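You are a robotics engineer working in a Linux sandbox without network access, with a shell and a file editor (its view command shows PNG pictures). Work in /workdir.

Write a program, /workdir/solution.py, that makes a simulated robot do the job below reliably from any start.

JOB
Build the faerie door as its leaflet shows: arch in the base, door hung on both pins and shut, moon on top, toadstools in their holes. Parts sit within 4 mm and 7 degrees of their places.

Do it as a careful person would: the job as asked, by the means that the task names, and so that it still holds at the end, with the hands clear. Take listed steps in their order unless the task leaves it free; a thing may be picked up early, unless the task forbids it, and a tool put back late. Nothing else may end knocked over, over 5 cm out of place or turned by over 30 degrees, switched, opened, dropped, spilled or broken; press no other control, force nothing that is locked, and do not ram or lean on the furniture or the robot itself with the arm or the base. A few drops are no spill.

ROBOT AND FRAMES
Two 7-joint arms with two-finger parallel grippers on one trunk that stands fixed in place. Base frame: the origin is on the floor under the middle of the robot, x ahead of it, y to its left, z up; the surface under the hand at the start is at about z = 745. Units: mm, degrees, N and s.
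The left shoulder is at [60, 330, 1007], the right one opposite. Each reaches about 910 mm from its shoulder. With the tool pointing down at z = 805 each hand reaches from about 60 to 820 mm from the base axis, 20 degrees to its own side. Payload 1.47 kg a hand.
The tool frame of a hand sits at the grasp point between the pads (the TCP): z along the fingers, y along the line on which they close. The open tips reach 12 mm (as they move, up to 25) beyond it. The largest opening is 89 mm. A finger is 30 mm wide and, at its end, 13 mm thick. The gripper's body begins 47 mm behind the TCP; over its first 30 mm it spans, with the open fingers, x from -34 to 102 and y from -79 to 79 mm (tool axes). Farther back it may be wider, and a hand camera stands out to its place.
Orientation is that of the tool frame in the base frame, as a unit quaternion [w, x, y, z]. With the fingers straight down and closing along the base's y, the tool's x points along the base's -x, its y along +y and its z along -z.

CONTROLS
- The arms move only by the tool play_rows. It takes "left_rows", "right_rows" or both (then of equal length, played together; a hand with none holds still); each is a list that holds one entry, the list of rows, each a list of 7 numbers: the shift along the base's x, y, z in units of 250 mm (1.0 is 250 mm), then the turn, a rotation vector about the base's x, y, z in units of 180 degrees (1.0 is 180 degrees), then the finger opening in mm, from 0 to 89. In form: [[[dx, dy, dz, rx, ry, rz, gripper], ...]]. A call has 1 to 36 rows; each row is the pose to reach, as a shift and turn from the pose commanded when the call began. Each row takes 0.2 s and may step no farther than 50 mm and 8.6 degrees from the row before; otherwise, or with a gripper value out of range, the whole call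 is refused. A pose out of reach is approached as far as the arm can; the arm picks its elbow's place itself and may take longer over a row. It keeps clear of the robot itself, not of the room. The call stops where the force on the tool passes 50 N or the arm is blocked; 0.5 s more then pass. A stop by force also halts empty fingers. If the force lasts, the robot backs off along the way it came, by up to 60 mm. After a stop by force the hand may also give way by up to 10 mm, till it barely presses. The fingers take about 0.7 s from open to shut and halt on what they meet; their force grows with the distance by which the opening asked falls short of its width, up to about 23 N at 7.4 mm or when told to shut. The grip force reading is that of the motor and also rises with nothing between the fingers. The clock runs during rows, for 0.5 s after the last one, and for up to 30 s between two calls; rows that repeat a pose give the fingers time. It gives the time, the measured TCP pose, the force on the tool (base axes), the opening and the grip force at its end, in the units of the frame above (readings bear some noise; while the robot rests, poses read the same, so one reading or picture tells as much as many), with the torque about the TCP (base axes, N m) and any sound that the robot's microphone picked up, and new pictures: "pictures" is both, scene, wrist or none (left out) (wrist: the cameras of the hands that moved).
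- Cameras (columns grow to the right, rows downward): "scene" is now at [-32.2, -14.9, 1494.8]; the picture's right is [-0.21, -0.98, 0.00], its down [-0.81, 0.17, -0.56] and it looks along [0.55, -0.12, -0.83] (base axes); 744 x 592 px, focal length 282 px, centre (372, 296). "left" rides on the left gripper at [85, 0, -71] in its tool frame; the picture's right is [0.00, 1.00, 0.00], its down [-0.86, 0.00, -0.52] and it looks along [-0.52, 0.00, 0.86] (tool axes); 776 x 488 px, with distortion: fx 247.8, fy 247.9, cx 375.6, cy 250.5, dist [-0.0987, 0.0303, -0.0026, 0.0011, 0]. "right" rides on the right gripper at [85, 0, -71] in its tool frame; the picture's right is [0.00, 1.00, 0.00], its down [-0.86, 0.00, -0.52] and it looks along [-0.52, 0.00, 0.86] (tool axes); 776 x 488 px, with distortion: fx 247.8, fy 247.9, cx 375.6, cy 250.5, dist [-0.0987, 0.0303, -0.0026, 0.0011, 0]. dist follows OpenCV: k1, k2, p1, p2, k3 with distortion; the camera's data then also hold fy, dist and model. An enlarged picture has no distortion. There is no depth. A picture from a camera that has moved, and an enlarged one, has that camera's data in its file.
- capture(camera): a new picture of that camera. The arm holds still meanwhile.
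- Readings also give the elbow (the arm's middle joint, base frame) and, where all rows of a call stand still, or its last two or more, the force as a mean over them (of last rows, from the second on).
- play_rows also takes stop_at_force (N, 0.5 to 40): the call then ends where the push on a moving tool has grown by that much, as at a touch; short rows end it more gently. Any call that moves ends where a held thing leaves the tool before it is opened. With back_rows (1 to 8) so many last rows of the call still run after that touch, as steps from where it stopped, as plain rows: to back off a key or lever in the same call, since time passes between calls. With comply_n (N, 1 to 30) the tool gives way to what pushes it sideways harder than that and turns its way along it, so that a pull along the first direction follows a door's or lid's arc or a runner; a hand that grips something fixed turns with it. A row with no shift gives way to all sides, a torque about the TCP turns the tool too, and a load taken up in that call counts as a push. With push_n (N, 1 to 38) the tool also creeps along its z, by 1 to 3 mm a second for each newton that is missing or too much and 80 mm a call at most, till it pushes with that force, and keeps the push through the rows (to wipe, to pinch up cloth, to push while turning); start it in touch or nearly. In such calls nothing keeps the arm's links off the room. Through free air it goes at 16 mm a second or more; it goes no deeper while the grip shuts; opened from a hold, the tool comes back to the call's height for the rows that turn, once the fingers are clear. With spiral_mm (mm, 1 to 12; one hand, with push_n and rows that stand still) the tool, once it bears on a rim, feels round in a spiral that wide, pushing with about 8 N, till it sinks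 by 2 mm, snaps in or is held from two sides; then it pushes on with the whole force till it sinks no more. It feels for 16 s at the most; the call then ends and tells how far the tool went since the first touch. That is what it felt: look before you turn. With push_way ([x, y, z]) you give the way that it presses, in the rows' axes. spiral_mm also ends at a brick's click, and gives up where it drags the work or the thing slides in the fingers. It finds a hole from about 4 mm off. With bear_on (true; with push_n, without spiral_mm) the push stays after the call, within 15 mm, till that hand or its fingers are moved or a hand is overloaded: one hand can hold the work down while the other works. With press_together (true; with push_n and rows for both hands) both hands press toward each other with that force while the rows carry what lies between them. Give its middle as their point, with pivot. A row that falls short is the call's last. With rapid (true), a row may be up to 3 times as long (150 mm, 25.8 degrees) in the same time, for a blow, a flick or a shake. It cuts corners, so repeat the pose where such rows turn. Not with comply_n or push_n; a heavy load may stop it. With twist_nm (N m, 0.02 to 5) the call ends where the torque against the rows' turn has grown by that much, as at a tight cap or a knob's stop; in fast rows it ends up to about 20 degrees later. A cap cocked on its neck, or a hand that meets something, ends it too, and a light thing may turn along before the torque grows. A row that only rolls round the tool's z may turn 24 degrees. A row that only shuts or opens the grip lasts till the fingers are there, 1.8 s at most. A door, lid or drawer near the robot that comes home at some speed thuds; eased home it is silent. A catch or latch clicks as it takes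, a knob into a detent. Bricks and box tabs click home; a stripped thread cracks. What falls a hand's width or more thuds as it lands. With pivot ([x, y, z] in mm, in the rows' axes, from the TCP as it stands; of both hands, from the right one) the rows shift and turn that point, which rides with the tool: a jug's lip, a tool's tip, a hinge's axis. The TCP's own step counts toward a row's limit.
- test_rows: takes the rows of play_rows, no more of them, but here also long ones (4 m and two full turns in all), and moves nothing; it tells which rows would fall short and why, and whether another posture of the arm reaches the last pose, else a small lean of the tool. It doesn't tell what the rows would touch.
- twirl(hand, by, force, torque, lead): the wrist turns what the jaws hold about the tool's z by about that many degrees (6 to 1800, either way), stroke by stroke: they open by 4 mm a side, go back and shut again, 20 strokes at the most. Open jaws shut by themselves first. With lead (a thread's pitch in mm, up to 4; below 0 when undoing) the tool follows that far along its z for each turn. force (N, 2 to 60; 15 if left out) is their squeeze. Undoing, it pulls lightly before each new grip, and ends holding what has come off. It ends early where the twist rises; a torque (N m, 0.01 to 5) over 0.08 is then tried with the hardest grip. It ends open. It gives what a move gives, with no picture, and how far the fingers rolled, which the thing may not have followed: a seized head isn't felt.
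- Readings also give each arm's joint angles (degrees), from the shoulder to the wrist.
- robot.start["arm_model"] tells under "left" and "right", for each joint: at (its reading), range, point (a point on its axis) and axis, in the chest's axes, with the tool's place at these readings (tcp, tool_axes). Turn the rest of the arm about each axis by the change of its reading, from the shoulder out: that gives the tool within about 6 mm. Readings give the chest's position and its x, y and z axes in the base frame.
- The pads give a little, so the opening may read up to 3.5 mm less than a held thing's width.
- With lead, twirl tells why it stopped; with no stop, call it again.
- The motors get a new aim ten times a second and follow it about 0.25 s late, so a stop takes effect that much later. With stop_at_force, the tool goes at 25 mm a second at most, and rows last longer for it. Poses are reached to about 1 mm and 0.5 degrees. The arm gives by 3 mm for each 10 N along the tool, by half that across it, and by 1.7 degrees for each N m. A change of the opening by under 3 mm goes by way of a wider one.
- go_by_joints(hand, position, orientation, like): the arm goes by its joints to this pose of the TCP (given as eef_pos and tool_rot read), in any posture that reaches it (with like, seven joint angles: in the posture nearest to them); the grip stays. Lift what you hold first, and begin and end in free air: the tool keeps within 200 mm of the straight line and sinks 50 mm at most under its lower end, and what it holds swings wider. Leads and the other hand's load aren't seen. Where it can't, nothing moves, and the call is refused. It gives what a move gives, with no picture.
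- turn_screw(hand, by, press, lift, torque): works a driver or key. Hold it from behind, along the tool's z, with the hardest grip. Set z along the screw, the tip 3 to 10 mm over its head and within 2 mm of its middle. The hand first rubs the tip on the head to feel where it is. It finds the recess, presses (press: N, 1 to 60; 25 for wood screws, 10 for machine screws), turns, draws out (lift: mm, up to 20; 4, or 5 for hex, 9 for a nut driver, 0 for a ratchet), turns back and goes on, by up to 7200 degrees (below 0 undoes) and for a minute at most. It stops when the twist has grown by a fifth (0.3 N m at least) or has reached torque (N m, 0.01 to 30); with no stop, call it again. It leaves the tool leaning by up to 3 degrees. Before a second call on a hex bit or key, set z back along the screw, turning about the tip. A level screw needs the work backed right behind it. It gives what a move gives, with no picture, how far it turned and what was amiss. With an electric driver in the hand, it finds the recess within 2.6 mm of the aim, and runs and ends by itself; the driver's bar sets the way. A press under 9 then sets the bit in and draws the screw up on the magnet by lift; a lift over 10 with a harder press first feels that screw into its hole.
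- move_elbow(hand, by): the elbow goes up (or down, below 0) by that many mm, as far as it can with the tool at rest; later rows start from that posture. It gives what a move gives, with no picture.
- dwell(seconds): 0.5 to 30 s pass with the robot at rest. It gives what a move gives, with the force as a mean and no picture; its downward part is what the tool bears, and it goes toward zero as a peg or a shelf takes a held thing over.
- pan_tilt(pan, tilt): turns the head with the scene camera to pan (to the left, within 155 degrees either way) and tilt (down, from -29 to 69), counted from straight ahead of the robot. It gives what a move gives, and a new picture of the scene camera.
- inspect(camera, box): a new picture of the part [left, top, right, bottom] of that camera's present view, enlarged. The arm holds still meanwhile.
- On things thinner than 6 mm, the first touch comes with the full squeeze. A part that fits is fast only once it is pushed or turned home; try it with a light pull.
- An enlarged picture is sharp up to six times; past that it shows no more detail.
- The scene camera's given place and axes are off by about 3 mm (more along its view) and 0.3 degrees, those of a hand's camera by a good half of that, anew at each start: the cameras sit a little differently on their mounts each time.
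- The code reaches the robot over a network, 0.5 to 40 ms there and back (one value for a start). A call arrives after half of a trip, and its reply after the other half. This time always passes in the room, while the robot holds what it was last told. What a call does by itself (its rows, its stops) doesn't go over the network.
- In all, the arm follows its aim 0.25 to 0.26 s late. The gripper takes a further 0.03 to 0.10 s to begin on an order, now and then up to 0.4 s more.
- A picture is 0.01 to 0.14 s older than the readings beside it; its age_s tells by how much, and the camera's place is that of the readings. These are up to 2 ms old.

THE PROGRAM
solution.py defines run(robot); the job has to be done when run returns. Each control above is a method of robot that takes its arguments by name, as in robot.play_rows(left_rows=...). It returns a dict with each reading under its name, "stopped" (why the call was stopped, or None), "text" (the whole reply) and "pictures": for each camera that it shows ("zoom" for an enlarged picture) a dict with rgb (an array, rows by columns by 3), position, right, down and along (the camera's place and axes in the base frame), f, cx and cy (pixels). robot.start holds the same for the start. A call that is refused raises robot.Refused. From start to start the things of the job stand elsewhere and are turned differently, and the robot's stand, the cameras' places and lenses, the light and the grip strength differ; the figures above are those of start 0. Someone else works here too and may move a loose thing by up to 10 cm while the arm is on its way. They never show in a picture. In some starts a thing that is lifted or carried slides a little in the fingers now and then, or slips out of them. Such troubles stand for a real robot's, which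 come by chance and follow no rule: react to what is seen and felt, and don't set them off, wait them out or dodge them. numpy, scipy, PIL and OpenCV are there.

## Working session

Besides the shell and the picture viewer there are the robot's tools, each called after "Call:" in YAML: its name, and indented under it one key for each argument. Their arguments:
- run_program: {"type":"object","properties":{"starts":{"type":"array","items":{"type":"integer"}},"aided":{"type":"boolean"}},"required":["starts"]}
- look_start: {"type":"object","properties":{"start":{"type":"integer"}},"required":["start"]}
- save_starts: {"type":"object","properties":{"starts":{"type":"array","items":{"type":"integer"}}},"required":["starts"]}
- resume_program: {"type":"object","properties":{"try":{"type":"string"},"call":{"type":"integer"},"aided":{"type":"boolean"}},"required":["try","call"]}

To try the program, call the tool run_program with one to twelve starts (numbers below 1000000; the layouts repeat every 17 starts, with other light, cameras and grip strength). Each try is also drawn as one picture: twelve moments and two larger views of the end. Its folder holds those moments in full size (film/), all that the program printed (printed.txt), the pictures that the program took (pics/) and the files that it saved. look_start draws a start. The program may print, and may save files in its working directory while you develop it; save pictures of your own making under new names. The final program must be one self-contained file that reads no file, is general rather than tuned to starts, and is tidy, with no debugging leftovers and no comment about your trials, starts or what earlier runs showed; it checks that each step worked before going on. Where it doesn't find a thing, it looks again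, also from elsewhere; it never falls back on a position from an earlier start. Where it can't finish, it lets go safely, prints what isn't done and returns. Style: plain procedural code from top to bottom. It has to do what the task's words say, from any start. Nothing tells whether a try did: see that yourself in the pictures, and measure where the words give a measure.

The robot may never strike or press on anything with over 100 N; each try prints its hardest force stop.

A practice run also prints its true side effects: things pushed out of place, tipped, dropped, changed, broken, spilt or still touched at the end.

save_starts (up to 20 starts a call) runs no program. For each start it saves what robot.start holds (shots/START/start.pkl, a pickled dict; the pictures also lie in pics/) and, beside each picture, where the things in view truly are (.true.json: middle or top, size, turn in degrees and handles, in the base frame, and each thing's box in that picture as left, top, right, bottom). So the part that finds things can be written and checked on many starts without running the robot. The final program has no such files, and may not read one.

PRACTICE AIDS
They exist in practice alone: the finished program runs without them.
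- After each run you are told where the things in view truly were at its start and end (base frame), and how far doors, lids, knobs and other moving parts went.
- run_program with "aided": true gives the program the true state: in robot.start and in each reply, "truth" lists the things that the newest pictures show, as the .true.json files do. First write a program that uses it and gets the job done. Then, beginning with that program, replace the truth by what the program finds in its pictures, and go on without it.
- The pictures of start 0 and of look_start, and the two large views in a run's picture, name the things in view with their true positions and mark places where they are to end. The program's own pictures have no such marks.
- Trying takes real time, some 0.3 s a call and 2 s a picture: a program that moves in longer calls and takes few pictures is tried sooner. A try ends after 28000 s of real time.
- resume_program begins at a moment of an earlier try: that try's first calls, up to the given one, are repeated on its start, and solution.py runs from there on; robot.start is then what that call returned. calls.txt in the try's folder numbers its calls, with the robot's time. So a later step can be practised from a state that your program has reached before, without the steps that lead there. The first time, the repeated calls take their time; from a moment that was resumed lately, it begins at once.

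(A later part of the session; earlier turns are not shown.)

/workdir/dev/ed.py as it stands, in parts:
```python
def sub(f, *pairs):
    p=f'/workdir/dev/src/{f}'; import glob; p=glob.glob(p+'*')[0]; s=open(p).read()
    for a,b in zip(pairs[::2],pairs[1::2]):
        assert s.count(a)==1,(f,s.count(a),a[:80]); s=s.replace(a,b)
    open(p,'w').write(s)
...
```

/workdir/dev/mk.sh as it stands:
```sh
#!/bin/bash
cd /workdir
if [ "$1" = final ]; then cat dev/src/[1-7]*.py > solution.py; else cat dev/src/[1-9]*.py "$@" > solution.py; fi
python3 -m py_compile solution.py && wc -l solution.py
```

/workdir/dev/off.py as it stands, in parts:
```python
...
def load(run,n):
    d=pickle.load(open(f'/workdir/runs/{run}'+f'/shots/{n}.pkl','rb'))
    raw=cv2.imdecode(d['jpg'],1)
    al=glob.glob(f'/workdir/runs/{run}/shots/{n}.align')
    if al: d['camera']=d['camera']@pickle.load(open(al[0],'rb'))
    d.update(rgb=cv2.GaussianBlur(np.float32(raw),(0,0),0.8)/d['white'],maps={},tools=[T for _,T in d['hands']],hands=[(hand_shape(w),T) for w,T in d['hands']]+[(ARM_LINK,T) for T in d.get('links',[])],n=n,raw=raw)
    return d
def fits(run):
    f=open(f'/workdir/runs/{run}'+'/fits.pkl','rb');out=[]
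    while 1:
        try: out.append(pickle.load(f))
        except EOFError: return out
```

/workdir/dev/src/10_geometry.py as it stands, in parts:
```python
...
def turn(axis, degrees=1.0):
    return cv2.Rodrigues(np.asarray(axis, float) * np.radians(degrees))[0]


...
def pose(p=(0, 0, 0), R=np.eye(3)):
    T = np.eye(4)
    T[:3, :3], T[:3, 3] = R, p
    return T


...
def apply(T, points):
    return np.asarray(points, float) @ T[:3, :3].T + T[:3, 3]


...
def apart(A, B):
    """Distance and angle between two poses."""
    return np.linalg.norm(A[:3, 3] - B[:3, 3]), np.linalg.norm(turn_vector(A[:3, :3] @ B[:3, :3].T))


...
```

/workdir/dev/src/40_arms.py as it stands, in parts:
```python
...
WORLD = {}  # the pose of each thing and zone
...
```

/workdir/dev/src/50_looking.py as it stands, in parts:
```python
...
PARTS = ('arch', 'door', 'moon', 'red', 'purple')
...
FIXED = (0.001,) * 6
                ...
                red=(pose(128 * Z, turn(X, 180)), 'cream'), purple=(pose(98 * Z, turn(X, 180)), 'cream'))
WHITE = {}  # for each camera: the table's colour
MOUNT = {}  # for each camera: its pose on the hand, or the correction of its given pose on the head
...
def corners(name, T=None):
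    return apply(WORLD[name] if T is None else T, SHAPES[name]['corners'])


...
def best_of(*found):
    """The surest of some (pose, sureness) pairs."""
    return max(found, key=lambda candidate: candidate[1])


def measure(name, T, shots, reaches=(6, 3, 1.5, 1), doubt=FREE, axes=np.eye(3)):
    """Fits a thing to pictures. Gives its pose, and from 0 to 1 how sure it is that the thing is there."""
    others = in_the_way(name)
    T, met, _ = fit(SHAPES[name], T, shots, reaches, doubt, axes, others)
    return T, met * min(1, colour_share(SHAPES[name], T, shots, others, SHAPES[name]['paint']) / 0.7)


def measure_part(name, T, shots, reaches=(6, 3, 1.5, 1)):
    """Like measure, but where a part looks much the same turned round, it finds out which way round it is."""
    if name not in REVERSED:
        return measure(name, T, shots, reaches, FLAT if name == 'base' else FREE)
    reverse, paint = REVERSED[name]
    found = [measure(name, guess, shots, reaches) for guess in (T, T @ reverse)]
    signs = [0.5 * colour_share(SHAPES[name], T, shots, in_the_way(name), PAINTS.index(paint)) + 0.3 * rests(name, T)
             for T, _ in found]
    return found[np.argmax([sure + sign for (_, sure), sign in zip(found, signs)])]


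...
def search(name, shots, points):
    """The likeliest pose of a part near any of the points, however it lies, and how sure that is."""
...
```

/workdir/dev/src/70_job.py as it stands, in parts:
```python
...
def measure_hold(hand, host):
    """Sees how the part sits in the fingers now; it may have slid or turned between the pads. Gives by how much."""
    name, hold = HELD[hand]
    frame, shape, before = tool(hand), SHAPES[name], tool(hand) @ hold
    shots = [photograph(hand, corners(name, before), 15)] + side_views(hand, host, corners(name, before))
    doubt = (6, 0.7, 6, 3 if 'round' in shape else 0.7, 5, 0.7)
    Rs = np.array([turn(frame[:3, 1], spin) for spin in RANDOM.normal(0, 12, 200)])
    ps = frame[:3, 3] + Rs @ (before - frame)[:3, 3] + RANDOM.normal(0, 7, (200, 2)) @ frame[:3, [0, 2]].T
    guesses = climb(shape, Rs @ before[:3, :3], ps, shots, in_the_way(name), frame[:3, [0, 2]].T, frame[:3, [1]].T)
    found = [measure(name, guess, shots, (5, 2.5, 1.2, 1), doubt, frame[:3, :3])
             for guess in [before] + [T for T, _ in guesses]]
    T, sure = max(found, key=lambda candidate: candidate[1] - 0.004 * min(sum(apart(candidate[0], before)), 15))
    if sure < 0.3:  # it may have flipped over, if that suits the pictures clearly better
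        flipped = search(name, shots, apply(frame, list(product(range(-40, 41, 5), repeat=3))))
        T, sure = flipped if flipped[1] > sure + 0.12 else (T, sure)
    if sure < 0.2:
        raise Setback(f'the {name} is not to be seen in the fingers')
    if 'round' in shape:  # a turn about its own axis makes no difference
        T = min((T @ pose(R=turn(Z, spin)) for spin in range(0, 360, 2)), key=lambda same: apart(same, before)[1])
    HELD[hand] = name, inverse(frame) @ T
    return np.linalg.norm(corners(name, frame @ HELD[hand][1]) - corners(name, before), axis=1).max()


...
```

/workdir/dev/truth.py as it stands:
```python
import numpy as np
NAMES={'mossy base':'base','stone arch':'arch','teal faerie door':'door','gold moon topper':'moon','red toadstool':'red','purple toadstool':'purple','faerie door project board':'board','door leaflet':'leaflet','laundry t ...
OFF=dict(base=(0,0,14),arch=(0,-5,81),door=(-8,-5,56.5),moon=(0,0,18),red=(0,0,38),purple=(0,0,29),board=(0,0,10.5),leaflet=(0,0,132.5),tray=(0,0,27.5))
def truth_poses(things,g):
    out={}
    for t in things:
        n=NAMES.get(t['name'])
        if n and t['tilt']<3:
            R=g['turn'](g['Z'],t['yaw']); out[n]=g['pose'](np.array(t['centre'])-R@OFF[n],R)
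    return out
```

View /tmp/a.png

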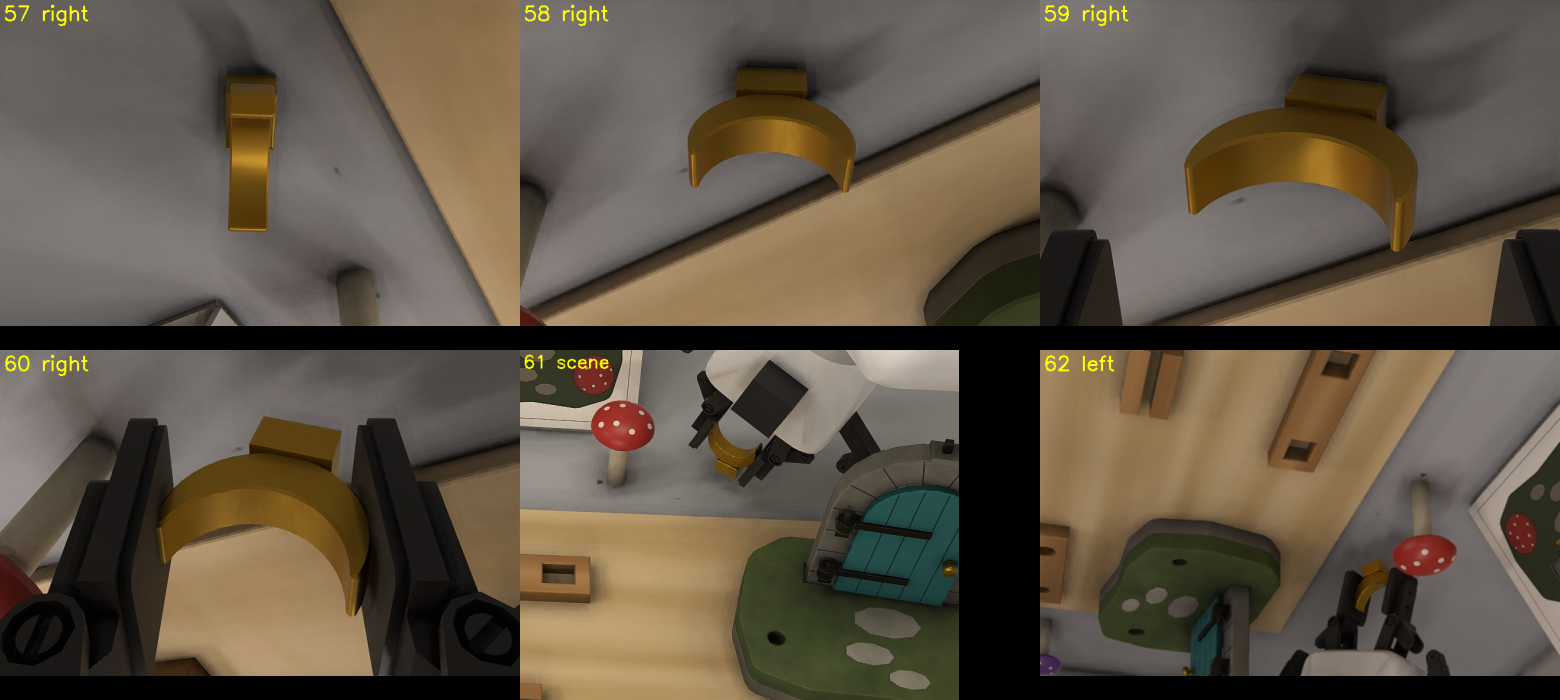

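```bash
cd /workdir; grep -n "moon" dev/src/20_shapes.py; sed -n '/^def moon/,/^$/p' dev/src/20_shapes.py; cat > /tmp/t1.py <<'E'
import sys
exec(open('/workdir/dev/off.py').read())
exec(''.join(open(f).read() for f in sorted(glob.glob('/workdir/dev/src/[4567]*.py'))))
ROLLS=[pose(30*Z,turn(Y,a))@pose(-30*Z) for a in (0,-16,16,-32,32)]
run='044_start161'
for name,T,ns,W in fits(run):
    if name=='moon' and ns[0] in (57,59,60,64,72,76):
        WORLD.clear();WORLD.update(W)
        shots=[load(run,n) for n in ns]
        t=time.time()
        print(ns,[(round(s,2),apart(F,T)[1].round(0)) for F,s in (measure(name,T@r,shots) for r in ROLLS)],time.time()-t)
E
python3 /tmp/t1.py; grep -h "hold moon" runs/04[134]_start*/log.txt | sed 's/.*\] \[\([0-9., ]*\)\].*/\1/' | python3 -c "
import sys,numpy as np
v=[max(map(float,l.split(','))) for l in sys.stdin if l.strip()]
print(len(v),np.percentile(v,[0,2,5,10,25,50,75,100]))"
```

```text
27:def moon_shape():
87:SHAPES = dict(arch=arch_shape(), door=door_shape(), moon=moon_shape(), base=base_shape(), board=board_shape(),
def moon_shape():
    solids = band(arc(0, 29.85, 20.05, 164, 376, 14), arc(0, 39.1, 18.4, 189, 351, 14), 5.5, 0.8, 'gold')
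    return make_shape(solids + [block((-8.95, 8.95), (-6.95, 6.95), (0, 10.9), 'gold')], step=1, skin_step=2)

[57, 58] [(0.83, np.float64(17.0)), (0.83, np.float64(17.0)), (0.65, np.float64(12.0)), (0.83, np.float64(17.0)), (0.47, np.float64(7.0))] 0.24683713912963867
[59] [(0.76, np.float64(17.0)), (0.76, np.float64(17.0)), (0.62, np.float64(10.0)), (0.76, np.float64(17.0)), (0.5, np.float64(8.0))] 0.12354874610900879
[60, 61, 62] [(0.64, np.float64(18.0)), (0.65, np.float64(19.0)), (0.54, np.float64(14.0)), (0.65, np.float64(19.0)), (0.52, np.float64(12.0))] 0.3519594669342041
[64, 65, 66] [(0.65, np.float64(17.0)), (0.71, np.float64(18.0)), (0.34, np.float64(10.0)), (0.71, np.float64(18.0)), (0.35, np.float64(11.0))] 0.3457911014556885
[72, 73, 74] [(0.67, np.float64(17.0)), (0.72, np.float64(18.0)), (0.3, np.float64(16.0)), (0.72, np.float64(18.0)), (0.32, np.float64(17.0))] 0.419405460357666
[76, 77, 78] [(0.62, np.float64(16.0)), (0.69, np.float64(17.0)), (0.38, np.float64(1.0)), (0.69, np.float64(17.0)), (0.34, np.float64(8.0))] 0.3891582489013672
134 [0.34   0.37   0.5065 0.573  0.66   0.7    0.74   0.87  ]
```

```bash
cd /workdir; cat > /tmp/t2.py <<'E'
import sys,re,os
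exec(open('/workdir/dev/off.py').read())
exec(''.join(open(f).read() for f in sorted(glob.glob('/workdir/dev/src/[4567]*.py'))))
rows=[]
for d in sorted(glob.glob('/workdir/runs/04[134]_start*')):
    run=os.path.basename(d)
    if not os.path.exists(d+'/shots'): continue
    holds={int(m[1]):eval(m[2]) for m in re.finditer(r'hold \w+ #(\d+) (\[[^\]]*\])',open(d+'/log.txt').read())}
    for name,T,ns,W in fits(run):
        if len(ns)==3 and ns[0] in holds and name in PARTS and name not in W:
            WORLD.clear();WORLD.update(W)
            al=holds[ns[0]]
            try: shots=[load(run,n) for n,a in zip(ns,[1]+al) if a>0.25]
            except Exception as e: continue
            s0=measure(name,T,shots,(1,),FIXED)[1]
            F,s1=measure(name,T,shots)
            mv=np.linalg.norm(corners(name,F)-corners(name,T),axis=1).max()
            rows.append((name,s0,s1,mv))
            if s1>s0+0.08 or s0<0.4: print(run,name,ns,len(shots),round(s0,2),round(s1,2),round(mv,1),flush=True)
for n in PARTS:
    v=np.array([r[1:] for r in rows if r[0]==n]);print(n,len(v),np.percentile(v[:,0],[0,5,25,50]),np.percentile(v[:,1]-v[:,0],[0,5,50,95,99,100]))
E
timeout 560 python3 /tmp/t2.py
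```

```text
041_start131 purple [89, 90, 91] 3 0.4 0.4 0.3
041_start134 moon [57, 58, 59] 3 0.55 0.67 2.3
041_start134 red [87, 88, 89] 3 0.27 0.27 0.1
041_start134 red [90, 91, 92] 3 0.24 0.25 0.3
041_start138 purple [82, 83, 84] 3 0.38 0.38 0.4
043_start148 purple [85, 86, 87] 3 0.34 0.34 1.2
043_start151 red [67, 68, 69] 3 0.39 0.45 1.2
044_start161 moon [60, 61, 62] 3 0.34 0.64 9.8
044_start161 moon [64, 65, 66] 3 0.37 0.65 9.3
044_start161 moon [68, 69, 70] 3 0.37 0.66 9.3
044_start161 moon [72, 73, 74] 3 0.37 0.67 9.3
044_start161 moon [76, 77, 78] 3 0.37 0.62 8.7Traceback (most recent call last):
  File "/tmp/t2.py", line 9, in <module>
    for name,T,ns,W in fits(run):
                       ~~~~^^^^^
  File "<string>", line 61, in fits
FileNotFoundError: [Errno 2] No such file or directory: '/workdir/runs/044_start164/fits.pkl'
```

```bash
cd /workdir; cp -r dev/src dev/src_bak_052; cat dev/ed.py; cat > /tmp/e.py <<'E'
exec(open('/workdir/dev/ed.py').read())
sub('70','''    if sure < 0.3:  # it may have flipped over, if that suits the pictures clearly better
        flipped = search(name, shots, apply(frame, list(product(range(-40, 41, 5), repeat=3))))
        T, sure = flipped if flipped[1] > sure + 0.12 else (T, sure)
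''','''    askew = measure(name, T, shots)  # it may sit askew or have flipped over, if that suits the pictures clearly better
    if sure < 0.3:
        askew = best_of(askew, search(name, shots, apply(frame, list(product(range(-40, 41, 5), repeat=3)))))
    T, sure = askew if askew[1] > sure + 0.12 else (T, sure)
''')
sub('50','''    """Like measure, but where a part looks much the same turned round, it finds out which way round it is."""
''','''    """Like measure, but where a part looks much the same when turned, it finds out how it is turned."""
    if name == 'moon':
        return best_of(*(measure(name, T @ roll, shots, reaches) for roll in ROLLED))
''')
sub('50','''WHITE = {}''','''ROLLED = [pose(30 * Z, turn(Y, roll)) @ pose(-30 * Z) for roll in (0, -16, 16, -32, 32)]  # the moon, on its round back
WHITE = {}''')
E
python3 /tmp/e.py; dev/mk.sh; awk 'length>120' dev/src/[1-7]*; cat > /tmp/t3.py <<'E'
import sys,re,os
exec(open('/workdir/dev/off.py').read())
exec(''.join(open(f).read() for f in sorted(glob.glob('/workdir/dev/src/[4567]*.py'))))
for d in sorted(glob.glob('/workdir/runs/04[134]_start*')):
    run=os.path.basename(d)
    if not os.path.exists(d+'/fits.pkl'): continue
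    for name,T,ns,W in fits(run):
        if len(ns)==2 and name=='moon' and name in W:
            WORLD.clear();WORLD.update(W)
            try: shots=[load(run,n) for n in ns]
            except Exception as e: continue
            s0=measure(name,T,shots,(1,),FIXED)[1]
            F,s1=measure_part(name,T,shots)
            mv=np.linalg.norm(corners(name,F)-corners(name,T),axis=1).max()
            if mv>0.8 or s0<0.6: print(run,ns,round(s0,2),round(s1,2),round(mv,1),flush=True)
E
timeout 500 python3 /tmp/t3.py
```

```text
def sub(f, *pairs):
    p=f'/workdir/dev/src/{f}'; import glob; p=glob.glob(p+'*')[0]; s=open(p).read()
    for a,b in zip(pairs[::2],pairs[1::2]):
        assert s.count(a)==1,(f,s.count(a),a[:80]); s=s.replace(a,b)
    open(p,'w').write(s)
def fn(f, name, new):
    """replace a whole top-level function"""
    import glob,re; p=glob.glob(f'/workdir/dev/src/{f}*')[0]; s=open(p).read()
    m=re.search(r'^def '+name+r'\(.*?(?=^\S|\Z)',s.replace('\n\n\n','\n\n\n'),re.S|re.M) 
    start=m.start(); rest=s[start:]; k=re.search(r'\n\n\n',rest); end=start+(k.start() if k else len(rest.rstrip('\n')))
    s=s[:start]+new.strip('\n')+s[end:] if new.strip() else s[:start]+s[end+3:]
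    open(p,'w').write(s)
2129 solution.py
041_start135 [49, 50] 0.58 0.58 0.3
041_start137 [49, 50] 0.55 0.55 0.1
041_start142 [90, 91] 0.56 0.56 0.0
043_start144 [49, 50] 0.06 0.2 17.7
043_start144 [62, 63] 0.6 0.6 0.1
043_start145 [52, 53] 0.59 0.59 0.1
044_start158 [49, 50] 0.57 0.59 0.0
044_start159 [88, 89] 0.58 0.57 0.0
044_start161 [57, 58] 0.56 0.83 9.4
044_start161 [79, 80] 0.0 0.0 21.2
044_start161 [85, 86] 0.0 0.0 20.8
044_start166 [49, 50] 0.54 0.54 0.1
```

```bash
cd /workdir; grep -n -B14 -A2 '!! take' runs/044_start156/log.txt | cut -c1-220; grep -c '!!' runs/04[134]_start*/log.txt | grep -v ':0'; grep -h '!!' runs/04[134]_start*/log.txt | sed 's/.*!!//' | sort | uniq -c
```

```text
194-162  380s    measure moon [#59,#60] <369.9,-148.3,760.8 yaw-87.6 z(0.052,-0.911,0.41)> sure 0.76 moved [0.7 0.4] 
195-162  380s   locate -> True
196-162  380s    plan_move moon -> None (0.1s)
197-162  380s    plan_move moon -> None (0.1s)
198-162  381s    plan_move moon -> [right,grasp(1, -20, 0)c20<-11.1,0.0,37.8 yaw180.0 z(0.342,0.000,-0.94)>,goal(arch<0.0,0.0,153.0 yaw180.0 z(0.000,0.000,1.00)>)] (0.8s)
199-162  381s   next_move moon -> [moon,right,grasp(1, -20, 0)c20<-11.1,0.0,37.8 yaw180.0 z(0.342,0.000,-0.94)>,goal(arch<0.0,0.0,153.0 yaw180.0 z(0.000,0.000,1.00)>)] (1.0s)
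200-162  381s   take right moon grasp(1, -20, 0)c20<-11.1,0.0,37.8 yaw180.0 z(0.342,0.000,-0.94)> 
201-164  388s    play r 46 <373.6,-211.1,818.4 yaw92.8 z(-0.043,0.717,-0.70)> e [ 0.2 -0.1  0.8] 0.2 F [ 0.3 -0.8  0.8] w 25.1 q [  55   -2  -59  153   59   54 -144]   
202-165  389s    measure moon [#61] <369.1,-147.6,760.8 yaw-87.5 z(0.052,-0.911,0.41)> sure 0.77 moved [1. 0.] 
203-166  390s    play r 1 <372.4,-203.3,811.4 yaw92.8 z(-0.043,0.717,-0.70)> e [0.1 0.5 0.4] 0.3 F [ 0.4 -0.2  0.4] w 25.1 q [  56    1  -58  153   63   54 -146]   
204-167  392s    play r 9 <370.9,-177.5,786.3 yaw92.8 z(-0.043,0.717,-0.70)> e [ 0.5 -6.   5.4] 0.1 F [ 1.1 -0.1  0.4] w 24.9 q [  62    9  -60  152   73   58 -152] 4 ose now lies on the row's line, as far along as the t
205-168  393s    play r 1 <371.4,-184.2,792.4 yaw92.9 z(-0.043,0.718,-0.69)> e [0.2 0.1 0.1] 0.0 F [ 0.3  0.3 -0.1] w 25.4 q [  62    9  -60  152   73   57 -152]   
206-169  394s    play r 6 <371.6,-184.1,792.5 yaw92.9 z(-0.043,0.718,-0.69)> e [-0.1  0.2 -0.1] 0.0 F [0.6 1.  0.3] w 24.8 q [  62    9  -60  152   73   58 -152]   
207-170  395s    play r 8 <372.9,-210.4,818.4 yaw92.8 z(-0.043,0.717,-0.70)> e [-0.4 -0.9 -0.4] 0.1 F [ 0.2  0.1 -0.6] w 25.2 q [  60   -2  -64  153   59   54 -144]   
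208:170  395s    !! take the fingers did not close on the moon
209-170  395s   recover 
210-171  398s    play r 17 <373.8,-232.8,1098.8 yaw92.9 z(-0.043,0.718,-0.69)> e [-1.3  1.5  0.9] 0.4 F [ 0.1 -0.1  0. ] w 24.9 q [ 37 -39 -37 133  24  78 -91]   
--
448-355  713s  fit_part -> True
449-355  713s  fit_part purple 
450-355  713s   locate purple 
451-356  715s    play r 14 <323.0,52.9,927.4 yaw60.0 z(-0.129,-0.224,-0.97)> e [-0.2 -0.3  0. ] 0.5 F [ 1.5 -0.7 -0.7] w 88.1 q [ 52  13   5 105  -2  77  -2]   
452-358  718s    play r 24 <328.4,23.0,927.4 yaw-30.0 z(-0.224,0.129,-0.97)> e [-0.4  2.4 -1.4] 0.2 F [ 0.3 -0.7  0.8] w 88.1 q [ 47   0  -1 124  17  60  67]   
453-359  719s    measure purple [#133,#134] <311.4,36.0,752.5 yaw-128.6 z(-0.001,-0.000,1.00)> sure 0.70 moved [1.1 1.1] 
454-359  719s    measure purple [#133,#134] <309.7,35.7,849.2 yaw-128.5 z(0.032,0.006,-1.00)> sure 0.51 moved [2.2 1.3] 
455-359  719s   locate -> True
456-359  721s    plan_move purple -> [right,grasp(0, 0, 180)c0<0.0,0.0,56.0 yaw-90.0 z(0.000,0.000,-1.00)>,goal(base<-73.9,-28.0,13.0 yaw180.0 z(0.000,0.000,1.00)>)] (2.0s)
457-359  721s   next_move purple -> [purple,right,grasp(0, 0, 180)c0<0.0,0.0,56.0 yaw-90.0 z(0.000,0.000,-1.00)>,goal(base<-73.9,-28.0,13.0 yaw180.0 z(0.000,0.000,1.00)>)] (2.0s)
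458-359  721s   take right purple grasp(0, 0, 180)c0<0.0,0.0,56.0 yaw-90.0 z(0.000,0.000,-1.00)> 
459-360  725s    HEARD heard: thud
460-361  726s    play r 44 <311.2,36.0,855.8 yaw-143.6 z(0.001,0.000,-1.00)> e [0.9 0.4 0.1] 0.2 F [ 0.6 -0.3  0. ] w 49.5 q [  44    5   12  131   -1   44 -160]   
461-362  727s    measure purple [#135] <311.4,36.0,752.5 yaw-53.6 z(-0.001,-0.000,1.00)> sure 0.00 moved [0. 0.] 
462:362  727s    !! take the purple is not where it was
463-362  727s   recover 
464-363  729s    play r 14 <312.1,36.5,1085.9 yaw-143.6 z(-0.001,-0.003,-1.00)> e [-0.2 -0.3  1. ] 0.2 F [ 0.7 -0.2 -0.8] w 49.5 q [  42   -7   12  104    1   82 -162]   
--
544-413  901s    plan_move purple -> None (4.9s)
545-413  905s    plan_move purple -> None (4.2s)
546-413  908s    plan_move purple -> [right,grasp(1, -100, 180)c17<0.0,19.3,18.6 yaw90.0 z(0.000,-0.985,0.17)>,goal(board<-34.6,-49.8,27.0 yaw0.0 z(0.000,-1.000,0.00)>)] (2.8s)
547-413  908s   next_move purple -> [purple,right,grasp(1, -100, 180)c17<0.0,19.3,18.6 yaw90.0 z(0.000,-0.985,0.17)>,goal(board<-34.6,-49.8,27.0 yaw0.0 z(0.000,-1.000,0.00)>)] (25.1s)
548-413  908s   take right purple grasp(1, -100, 180)c17<0.0,19.3,18.6 yaw90.0 z(0.000,-0.985,0.17)> 
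549-415  925s    play r 63 <375.0,-46.2,799.1 yaw-20.6 z(0.829,-0.311,-0.46)> e [0.5 0.  1.1] 0.5 F [0.3 0.5 0. ] w 24.4 q [ 46  21  22 139 -85  71 157]   
550-416  926s    measure purple [#152] <410.9,-59.0,755.6 yaw69.4 z(0.572,-0.215,0.79)> sure 0.74 moved [1.8 0. ] 
551-417  926s    play r 1 <385.1,-49.3,794.5 yaw-20.6 z(0.829,-0.311,-0.46)> e [-0.5 -0.1  1. ] 0.5 F [-0.2 -0.2  0.3] w 24.4 q [ 46  22  21 138 -85  70 156]   
552-418  927s    play r 1 <385.1,-49.3,794.5 yaw-20.6 z(0.829,-0.311,-0.46)> e [ 0.8  0.8 -0.1] 0.5 F [-0.2  0.2 -0.3] w 24.4 q [ 46  22  21 138 -86  70 157]   
553-419  927s    play r 1 <385.1,-49.3,794.5 yaw-20.6 z(0.829,-0.311,-0.46)> e [-0.1 -0.4 -0.2] 0.4 F [-0.3 -0.6 -1.6] w 24.4 q [ 46  22  21 138 -86  70 157]   
554-420  928s    play r 7 <407.3,-57.6,782.1 yaw-20.6 z(0.829,-0.311,-0.46)> e [-3.4  1.1 -0.1] 0.6 F [-1.   1.2  1. ] w 24.4 q [ 44  25  19 137 -90  70 158] 4 ose now lies on the row's line, as far along as the tool got
555-421  929s    play r 1 <403.1,-56.2,782.5 yaw-20.7 z(0.829,-0.320,-0.46)> e [-0.5  0.8  0.7] 0.2 F [0.3 0.4 0.5] w 24.4 q [ 45  25  19 137 -89  70 158]   
556-422  930s    play r 6 <402.6,-55.4,783.2 yaw-20.6 z(0.830,-0.317,-0.46)> e [ 0.   0.1 -0.1] 0.0 F [0.  0.9 0.6] w 24.4 q [ 45  25  19 137 -89  70 158]   
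557-423  930s    play r 7 <376.8,-46.2,799.1 yaw-20.6 z(0.829,-0.311,-0.46)> e [ 1.9 -0.1 -0.7] 0.4 F [-0.4  0.7 -0.2] w 24.4 q [ 46  21  22 139 -85  70 157]   
558:423  930s    !! take the fingers did not close on the purple
559-423  930s   recover 
560-424  933s    play r 18 <353.9,-37.1,1092.5 yaw-20.8 z(0.828,-0.307,-0.47)> e [-2.1 -2.   0.1] 0.0 F [ 0.2 -0.2  1.4] w 24.4 q [ 47 -20  25 132 -56  76 110]   
runs/041_start133/log.txt:3
runs/041_start134/log.txt:4
runs/041_start136/log.txt:1
runs/043_start148/log.txt:1
runs/043_start150/log.txt:1
runs/043_start151/log.txt:3
runs/043_start154/log.txt:1
runs/044_start155/log.txt:1
runs/044_start156/log.txt:6
runs/044_start160/log.txt:2
      1  line_up the red has slid too far in the fingers
      4  put the moon left the fingers
      1  put the purple has slid too far in the fingers
      1  put the purple left the fingers
      2  put the red has slid too far in the fingers
      1  put the red left the fingers
      1  put there is no clear path for the moon
      1  put there is no clear path for the red
      1  put_down the moon left the fingers
      1  put_down the red left the fingers
      1  put_down there is no clear path for the red
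      1  take the fingers did not close on the moon
      1  take the fingers did not close on the purple
      1  take the moon left the fingers
      2  take the purple is not where it was
      3  take the red is not where it was
```

```bash
cd /workdir; grep -A1 'HEARD' runs/04[134]_start*/log.txt | cut -c1-170 | grep -v '^--' | head -60; sed -n 463,500p runs/044_start156/log.txt | cut -c1-170 | grep -v play; tail -5 runs/044_start156/printed.txt
```

```text
runs/041_start136/log.txt:162  403s    HEARD heard: thud
runs/041_start136/log.txt-162  403s    play r 43 <367.9,-212.0,873.6 yaw-23.8 z(-0.154,0.071,-0.99)> e [-0.6 -0.6 -0. ] 0.1 F [-0.4 -0.1 -0.4] w 61.7 q [ -7 -15  24 146  
runs/043_start150/log.txt:161  370s    HEARD heard: thud
runs/043_start150/log.txt-161  370s    play r 15 <503.1,-49.9,874.1 yaw86.3 z(-0.001,-0.002,-1.00)> e [0.2 0.1 1. ] 0.2 F [ 0.7 -0.8  0.5] w 61.5 q [ 54  18 -24 112   8  
runs/043_start154/log.txt:170  353s    HEARD heard: thud
runs/043_start154/log.txt-170  353s    play r 14 <327.2,128.9,873.8 yaw12.0 z(0.000,0.004,-1.00)> e [-0.7 -1.1  0.2] 0.4 F [ 0.1 -0.8  0.1] w 61.6 q [ 42  18  19 111  -7 
runs/044_start155/log.txt:192  470s    HEARD heard: thud
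runs/044_start155/log.txt-192  470s    play r 20 <614.0,-152.3,848.1 yaw138.1 z(-0.004,0.004,-1.00)> e [ 0.1 -0.1 -0. ] 0.3 F [0.1 0.5 0.2] w 49.4 q [  17   29    1   98 
runs/044_start156/log.txt:145  333s    HEARD heard: thud
runs/044_start156/log.txt-145  333s    !! put the moon left the fingers
runs/044_start156/log.txt:360  725s    HEARD heard: thud
runs/044_start156/log.txt-361  726s    play r 44 <311.2,36.0,855.8 yaw-143.6 z(0.001,0.000,-1.00)> e [0.9 0.4 0.1] 0.2 F [ 0.6 -0.3  0. ] w 49.5 q [  44    5   12  131   
runs/044_start161/log.txt:184  405s     HEARD heard: thud
runs/044_start161/log.txt-184  405s     play r 9 <519.4,-269.6,1002.5 yaw-7.9 z(0.026,0.004,-1.00)> e [ 0.9 -0.7 -0.4] 0.0 F [0.3 0.2 0.3] w 53.8 q [-17  -4  24 115   2  
362  727s   recover 
363  729s   locate purple 
367  736s    measure purple [#136,#137] <312.5,37.0,755.9 yaw-53.8 z(0.036,-0.076,1.00)> sure 0.00 moved [3.6 4.8] 
367  736s    measure purple [#136,#137] <317.6,40.1,843.9 yaw-53.3 z(-0.005,-0.161,-0.99)> sure 0.00 moved [10.   9.3] 
367  736s    search purple -> [<315.8,19.9,758.0 yaw51.0 z(0.768,-0.582,0.27)>,0.54] (0.3s)
371  741s    measure purple [#138,#139] <315.5,19.9,757.6 yaw51.2 z(0.770,-0.577,0.27)> sure 0.50 moved [0.5 0.4] 
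371  741s    measure purple [#138,#139] <389.3,-37.8,782.8 yaw48.1 z(-0.741,0.631,-0.23)> sure 0.21 moved [2.2 3.9] 
371  741s   locate -> True
371  742s    plan_move purple -> None (0.6s)
371  742s    plan_move purple -> None (0.6s)
371  744s    plan_move purple -> [right,grasp(0, -50, 0)c2<0.0,10.7,57.0 yaw90.0 z(0.000,-0.766,-0.64)>,goal(base<-73.9,-28.0,13.0 yaw60.0 z(0.000,0.000,1.00)>)] (1.6s)
371  744s   next_move purple -> [purple,right,grasp(0, -50, 0)c2<0.0,10.7,57.0 yaw90.0 z(0.000,-0.766,-0.64)>,goal(base<-73.9,-28.0,13.0 yaw60.0 z(0.000,0.000,1.00)>)] (2
371  744s   take right purple grasp(0, -50, 0)c2<0.0,10.7,57.0 yaw90.0 z(0.000,-0.766,-0.64)> 
373  749s    measure purple [#140] <315.1,20.3,757.6 yaw53.1 z(0.769,-0.578,0.27)> sure 0.57 moved [0.5 0.1] 
379  754s   put right goal(base<-73.9,-28.0,13.0 yaw60.0 z(0.000,0.000,1.00)>) 
382  757s    hold purple #141 [0.44, 0.63] shift [ 0.9 -0.2 -2.2] turn [-0.2 -0.2  0.2] [0.51, 0.51] 
383  763s    !! put the purple left the fingers
383  763s   recover 
384  765s   locate purple 
384  765s    survey 
391  778s     measure base [#144,#145,#146] <504.5,-143.2,753.5 yaw126.8 z(-0.000,0.000,1.00)> sure 0.69 moved [0.3 0. ] 
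391  778s     measure board [#144,#145,#146] <424.1,-32.3,744.9 yaw-89.3 z(-0.000,0.000,1.00)> sure 0.31 moved [1.4 0.1] 
purple: the purple is not where it was
purple: the purple left the fingers
purple: the fingers did not close on the purple
The faerie door is built.
calls 518 pics 183 clock 1246.8 real 1150
```

```bash
cd /workdir; dev/mk.sh; df -h . | tail -1; du -sh runs
```

```text
2129 solution.py
/dev/vda        252G   19G   63G  24% /
17G	runs
```

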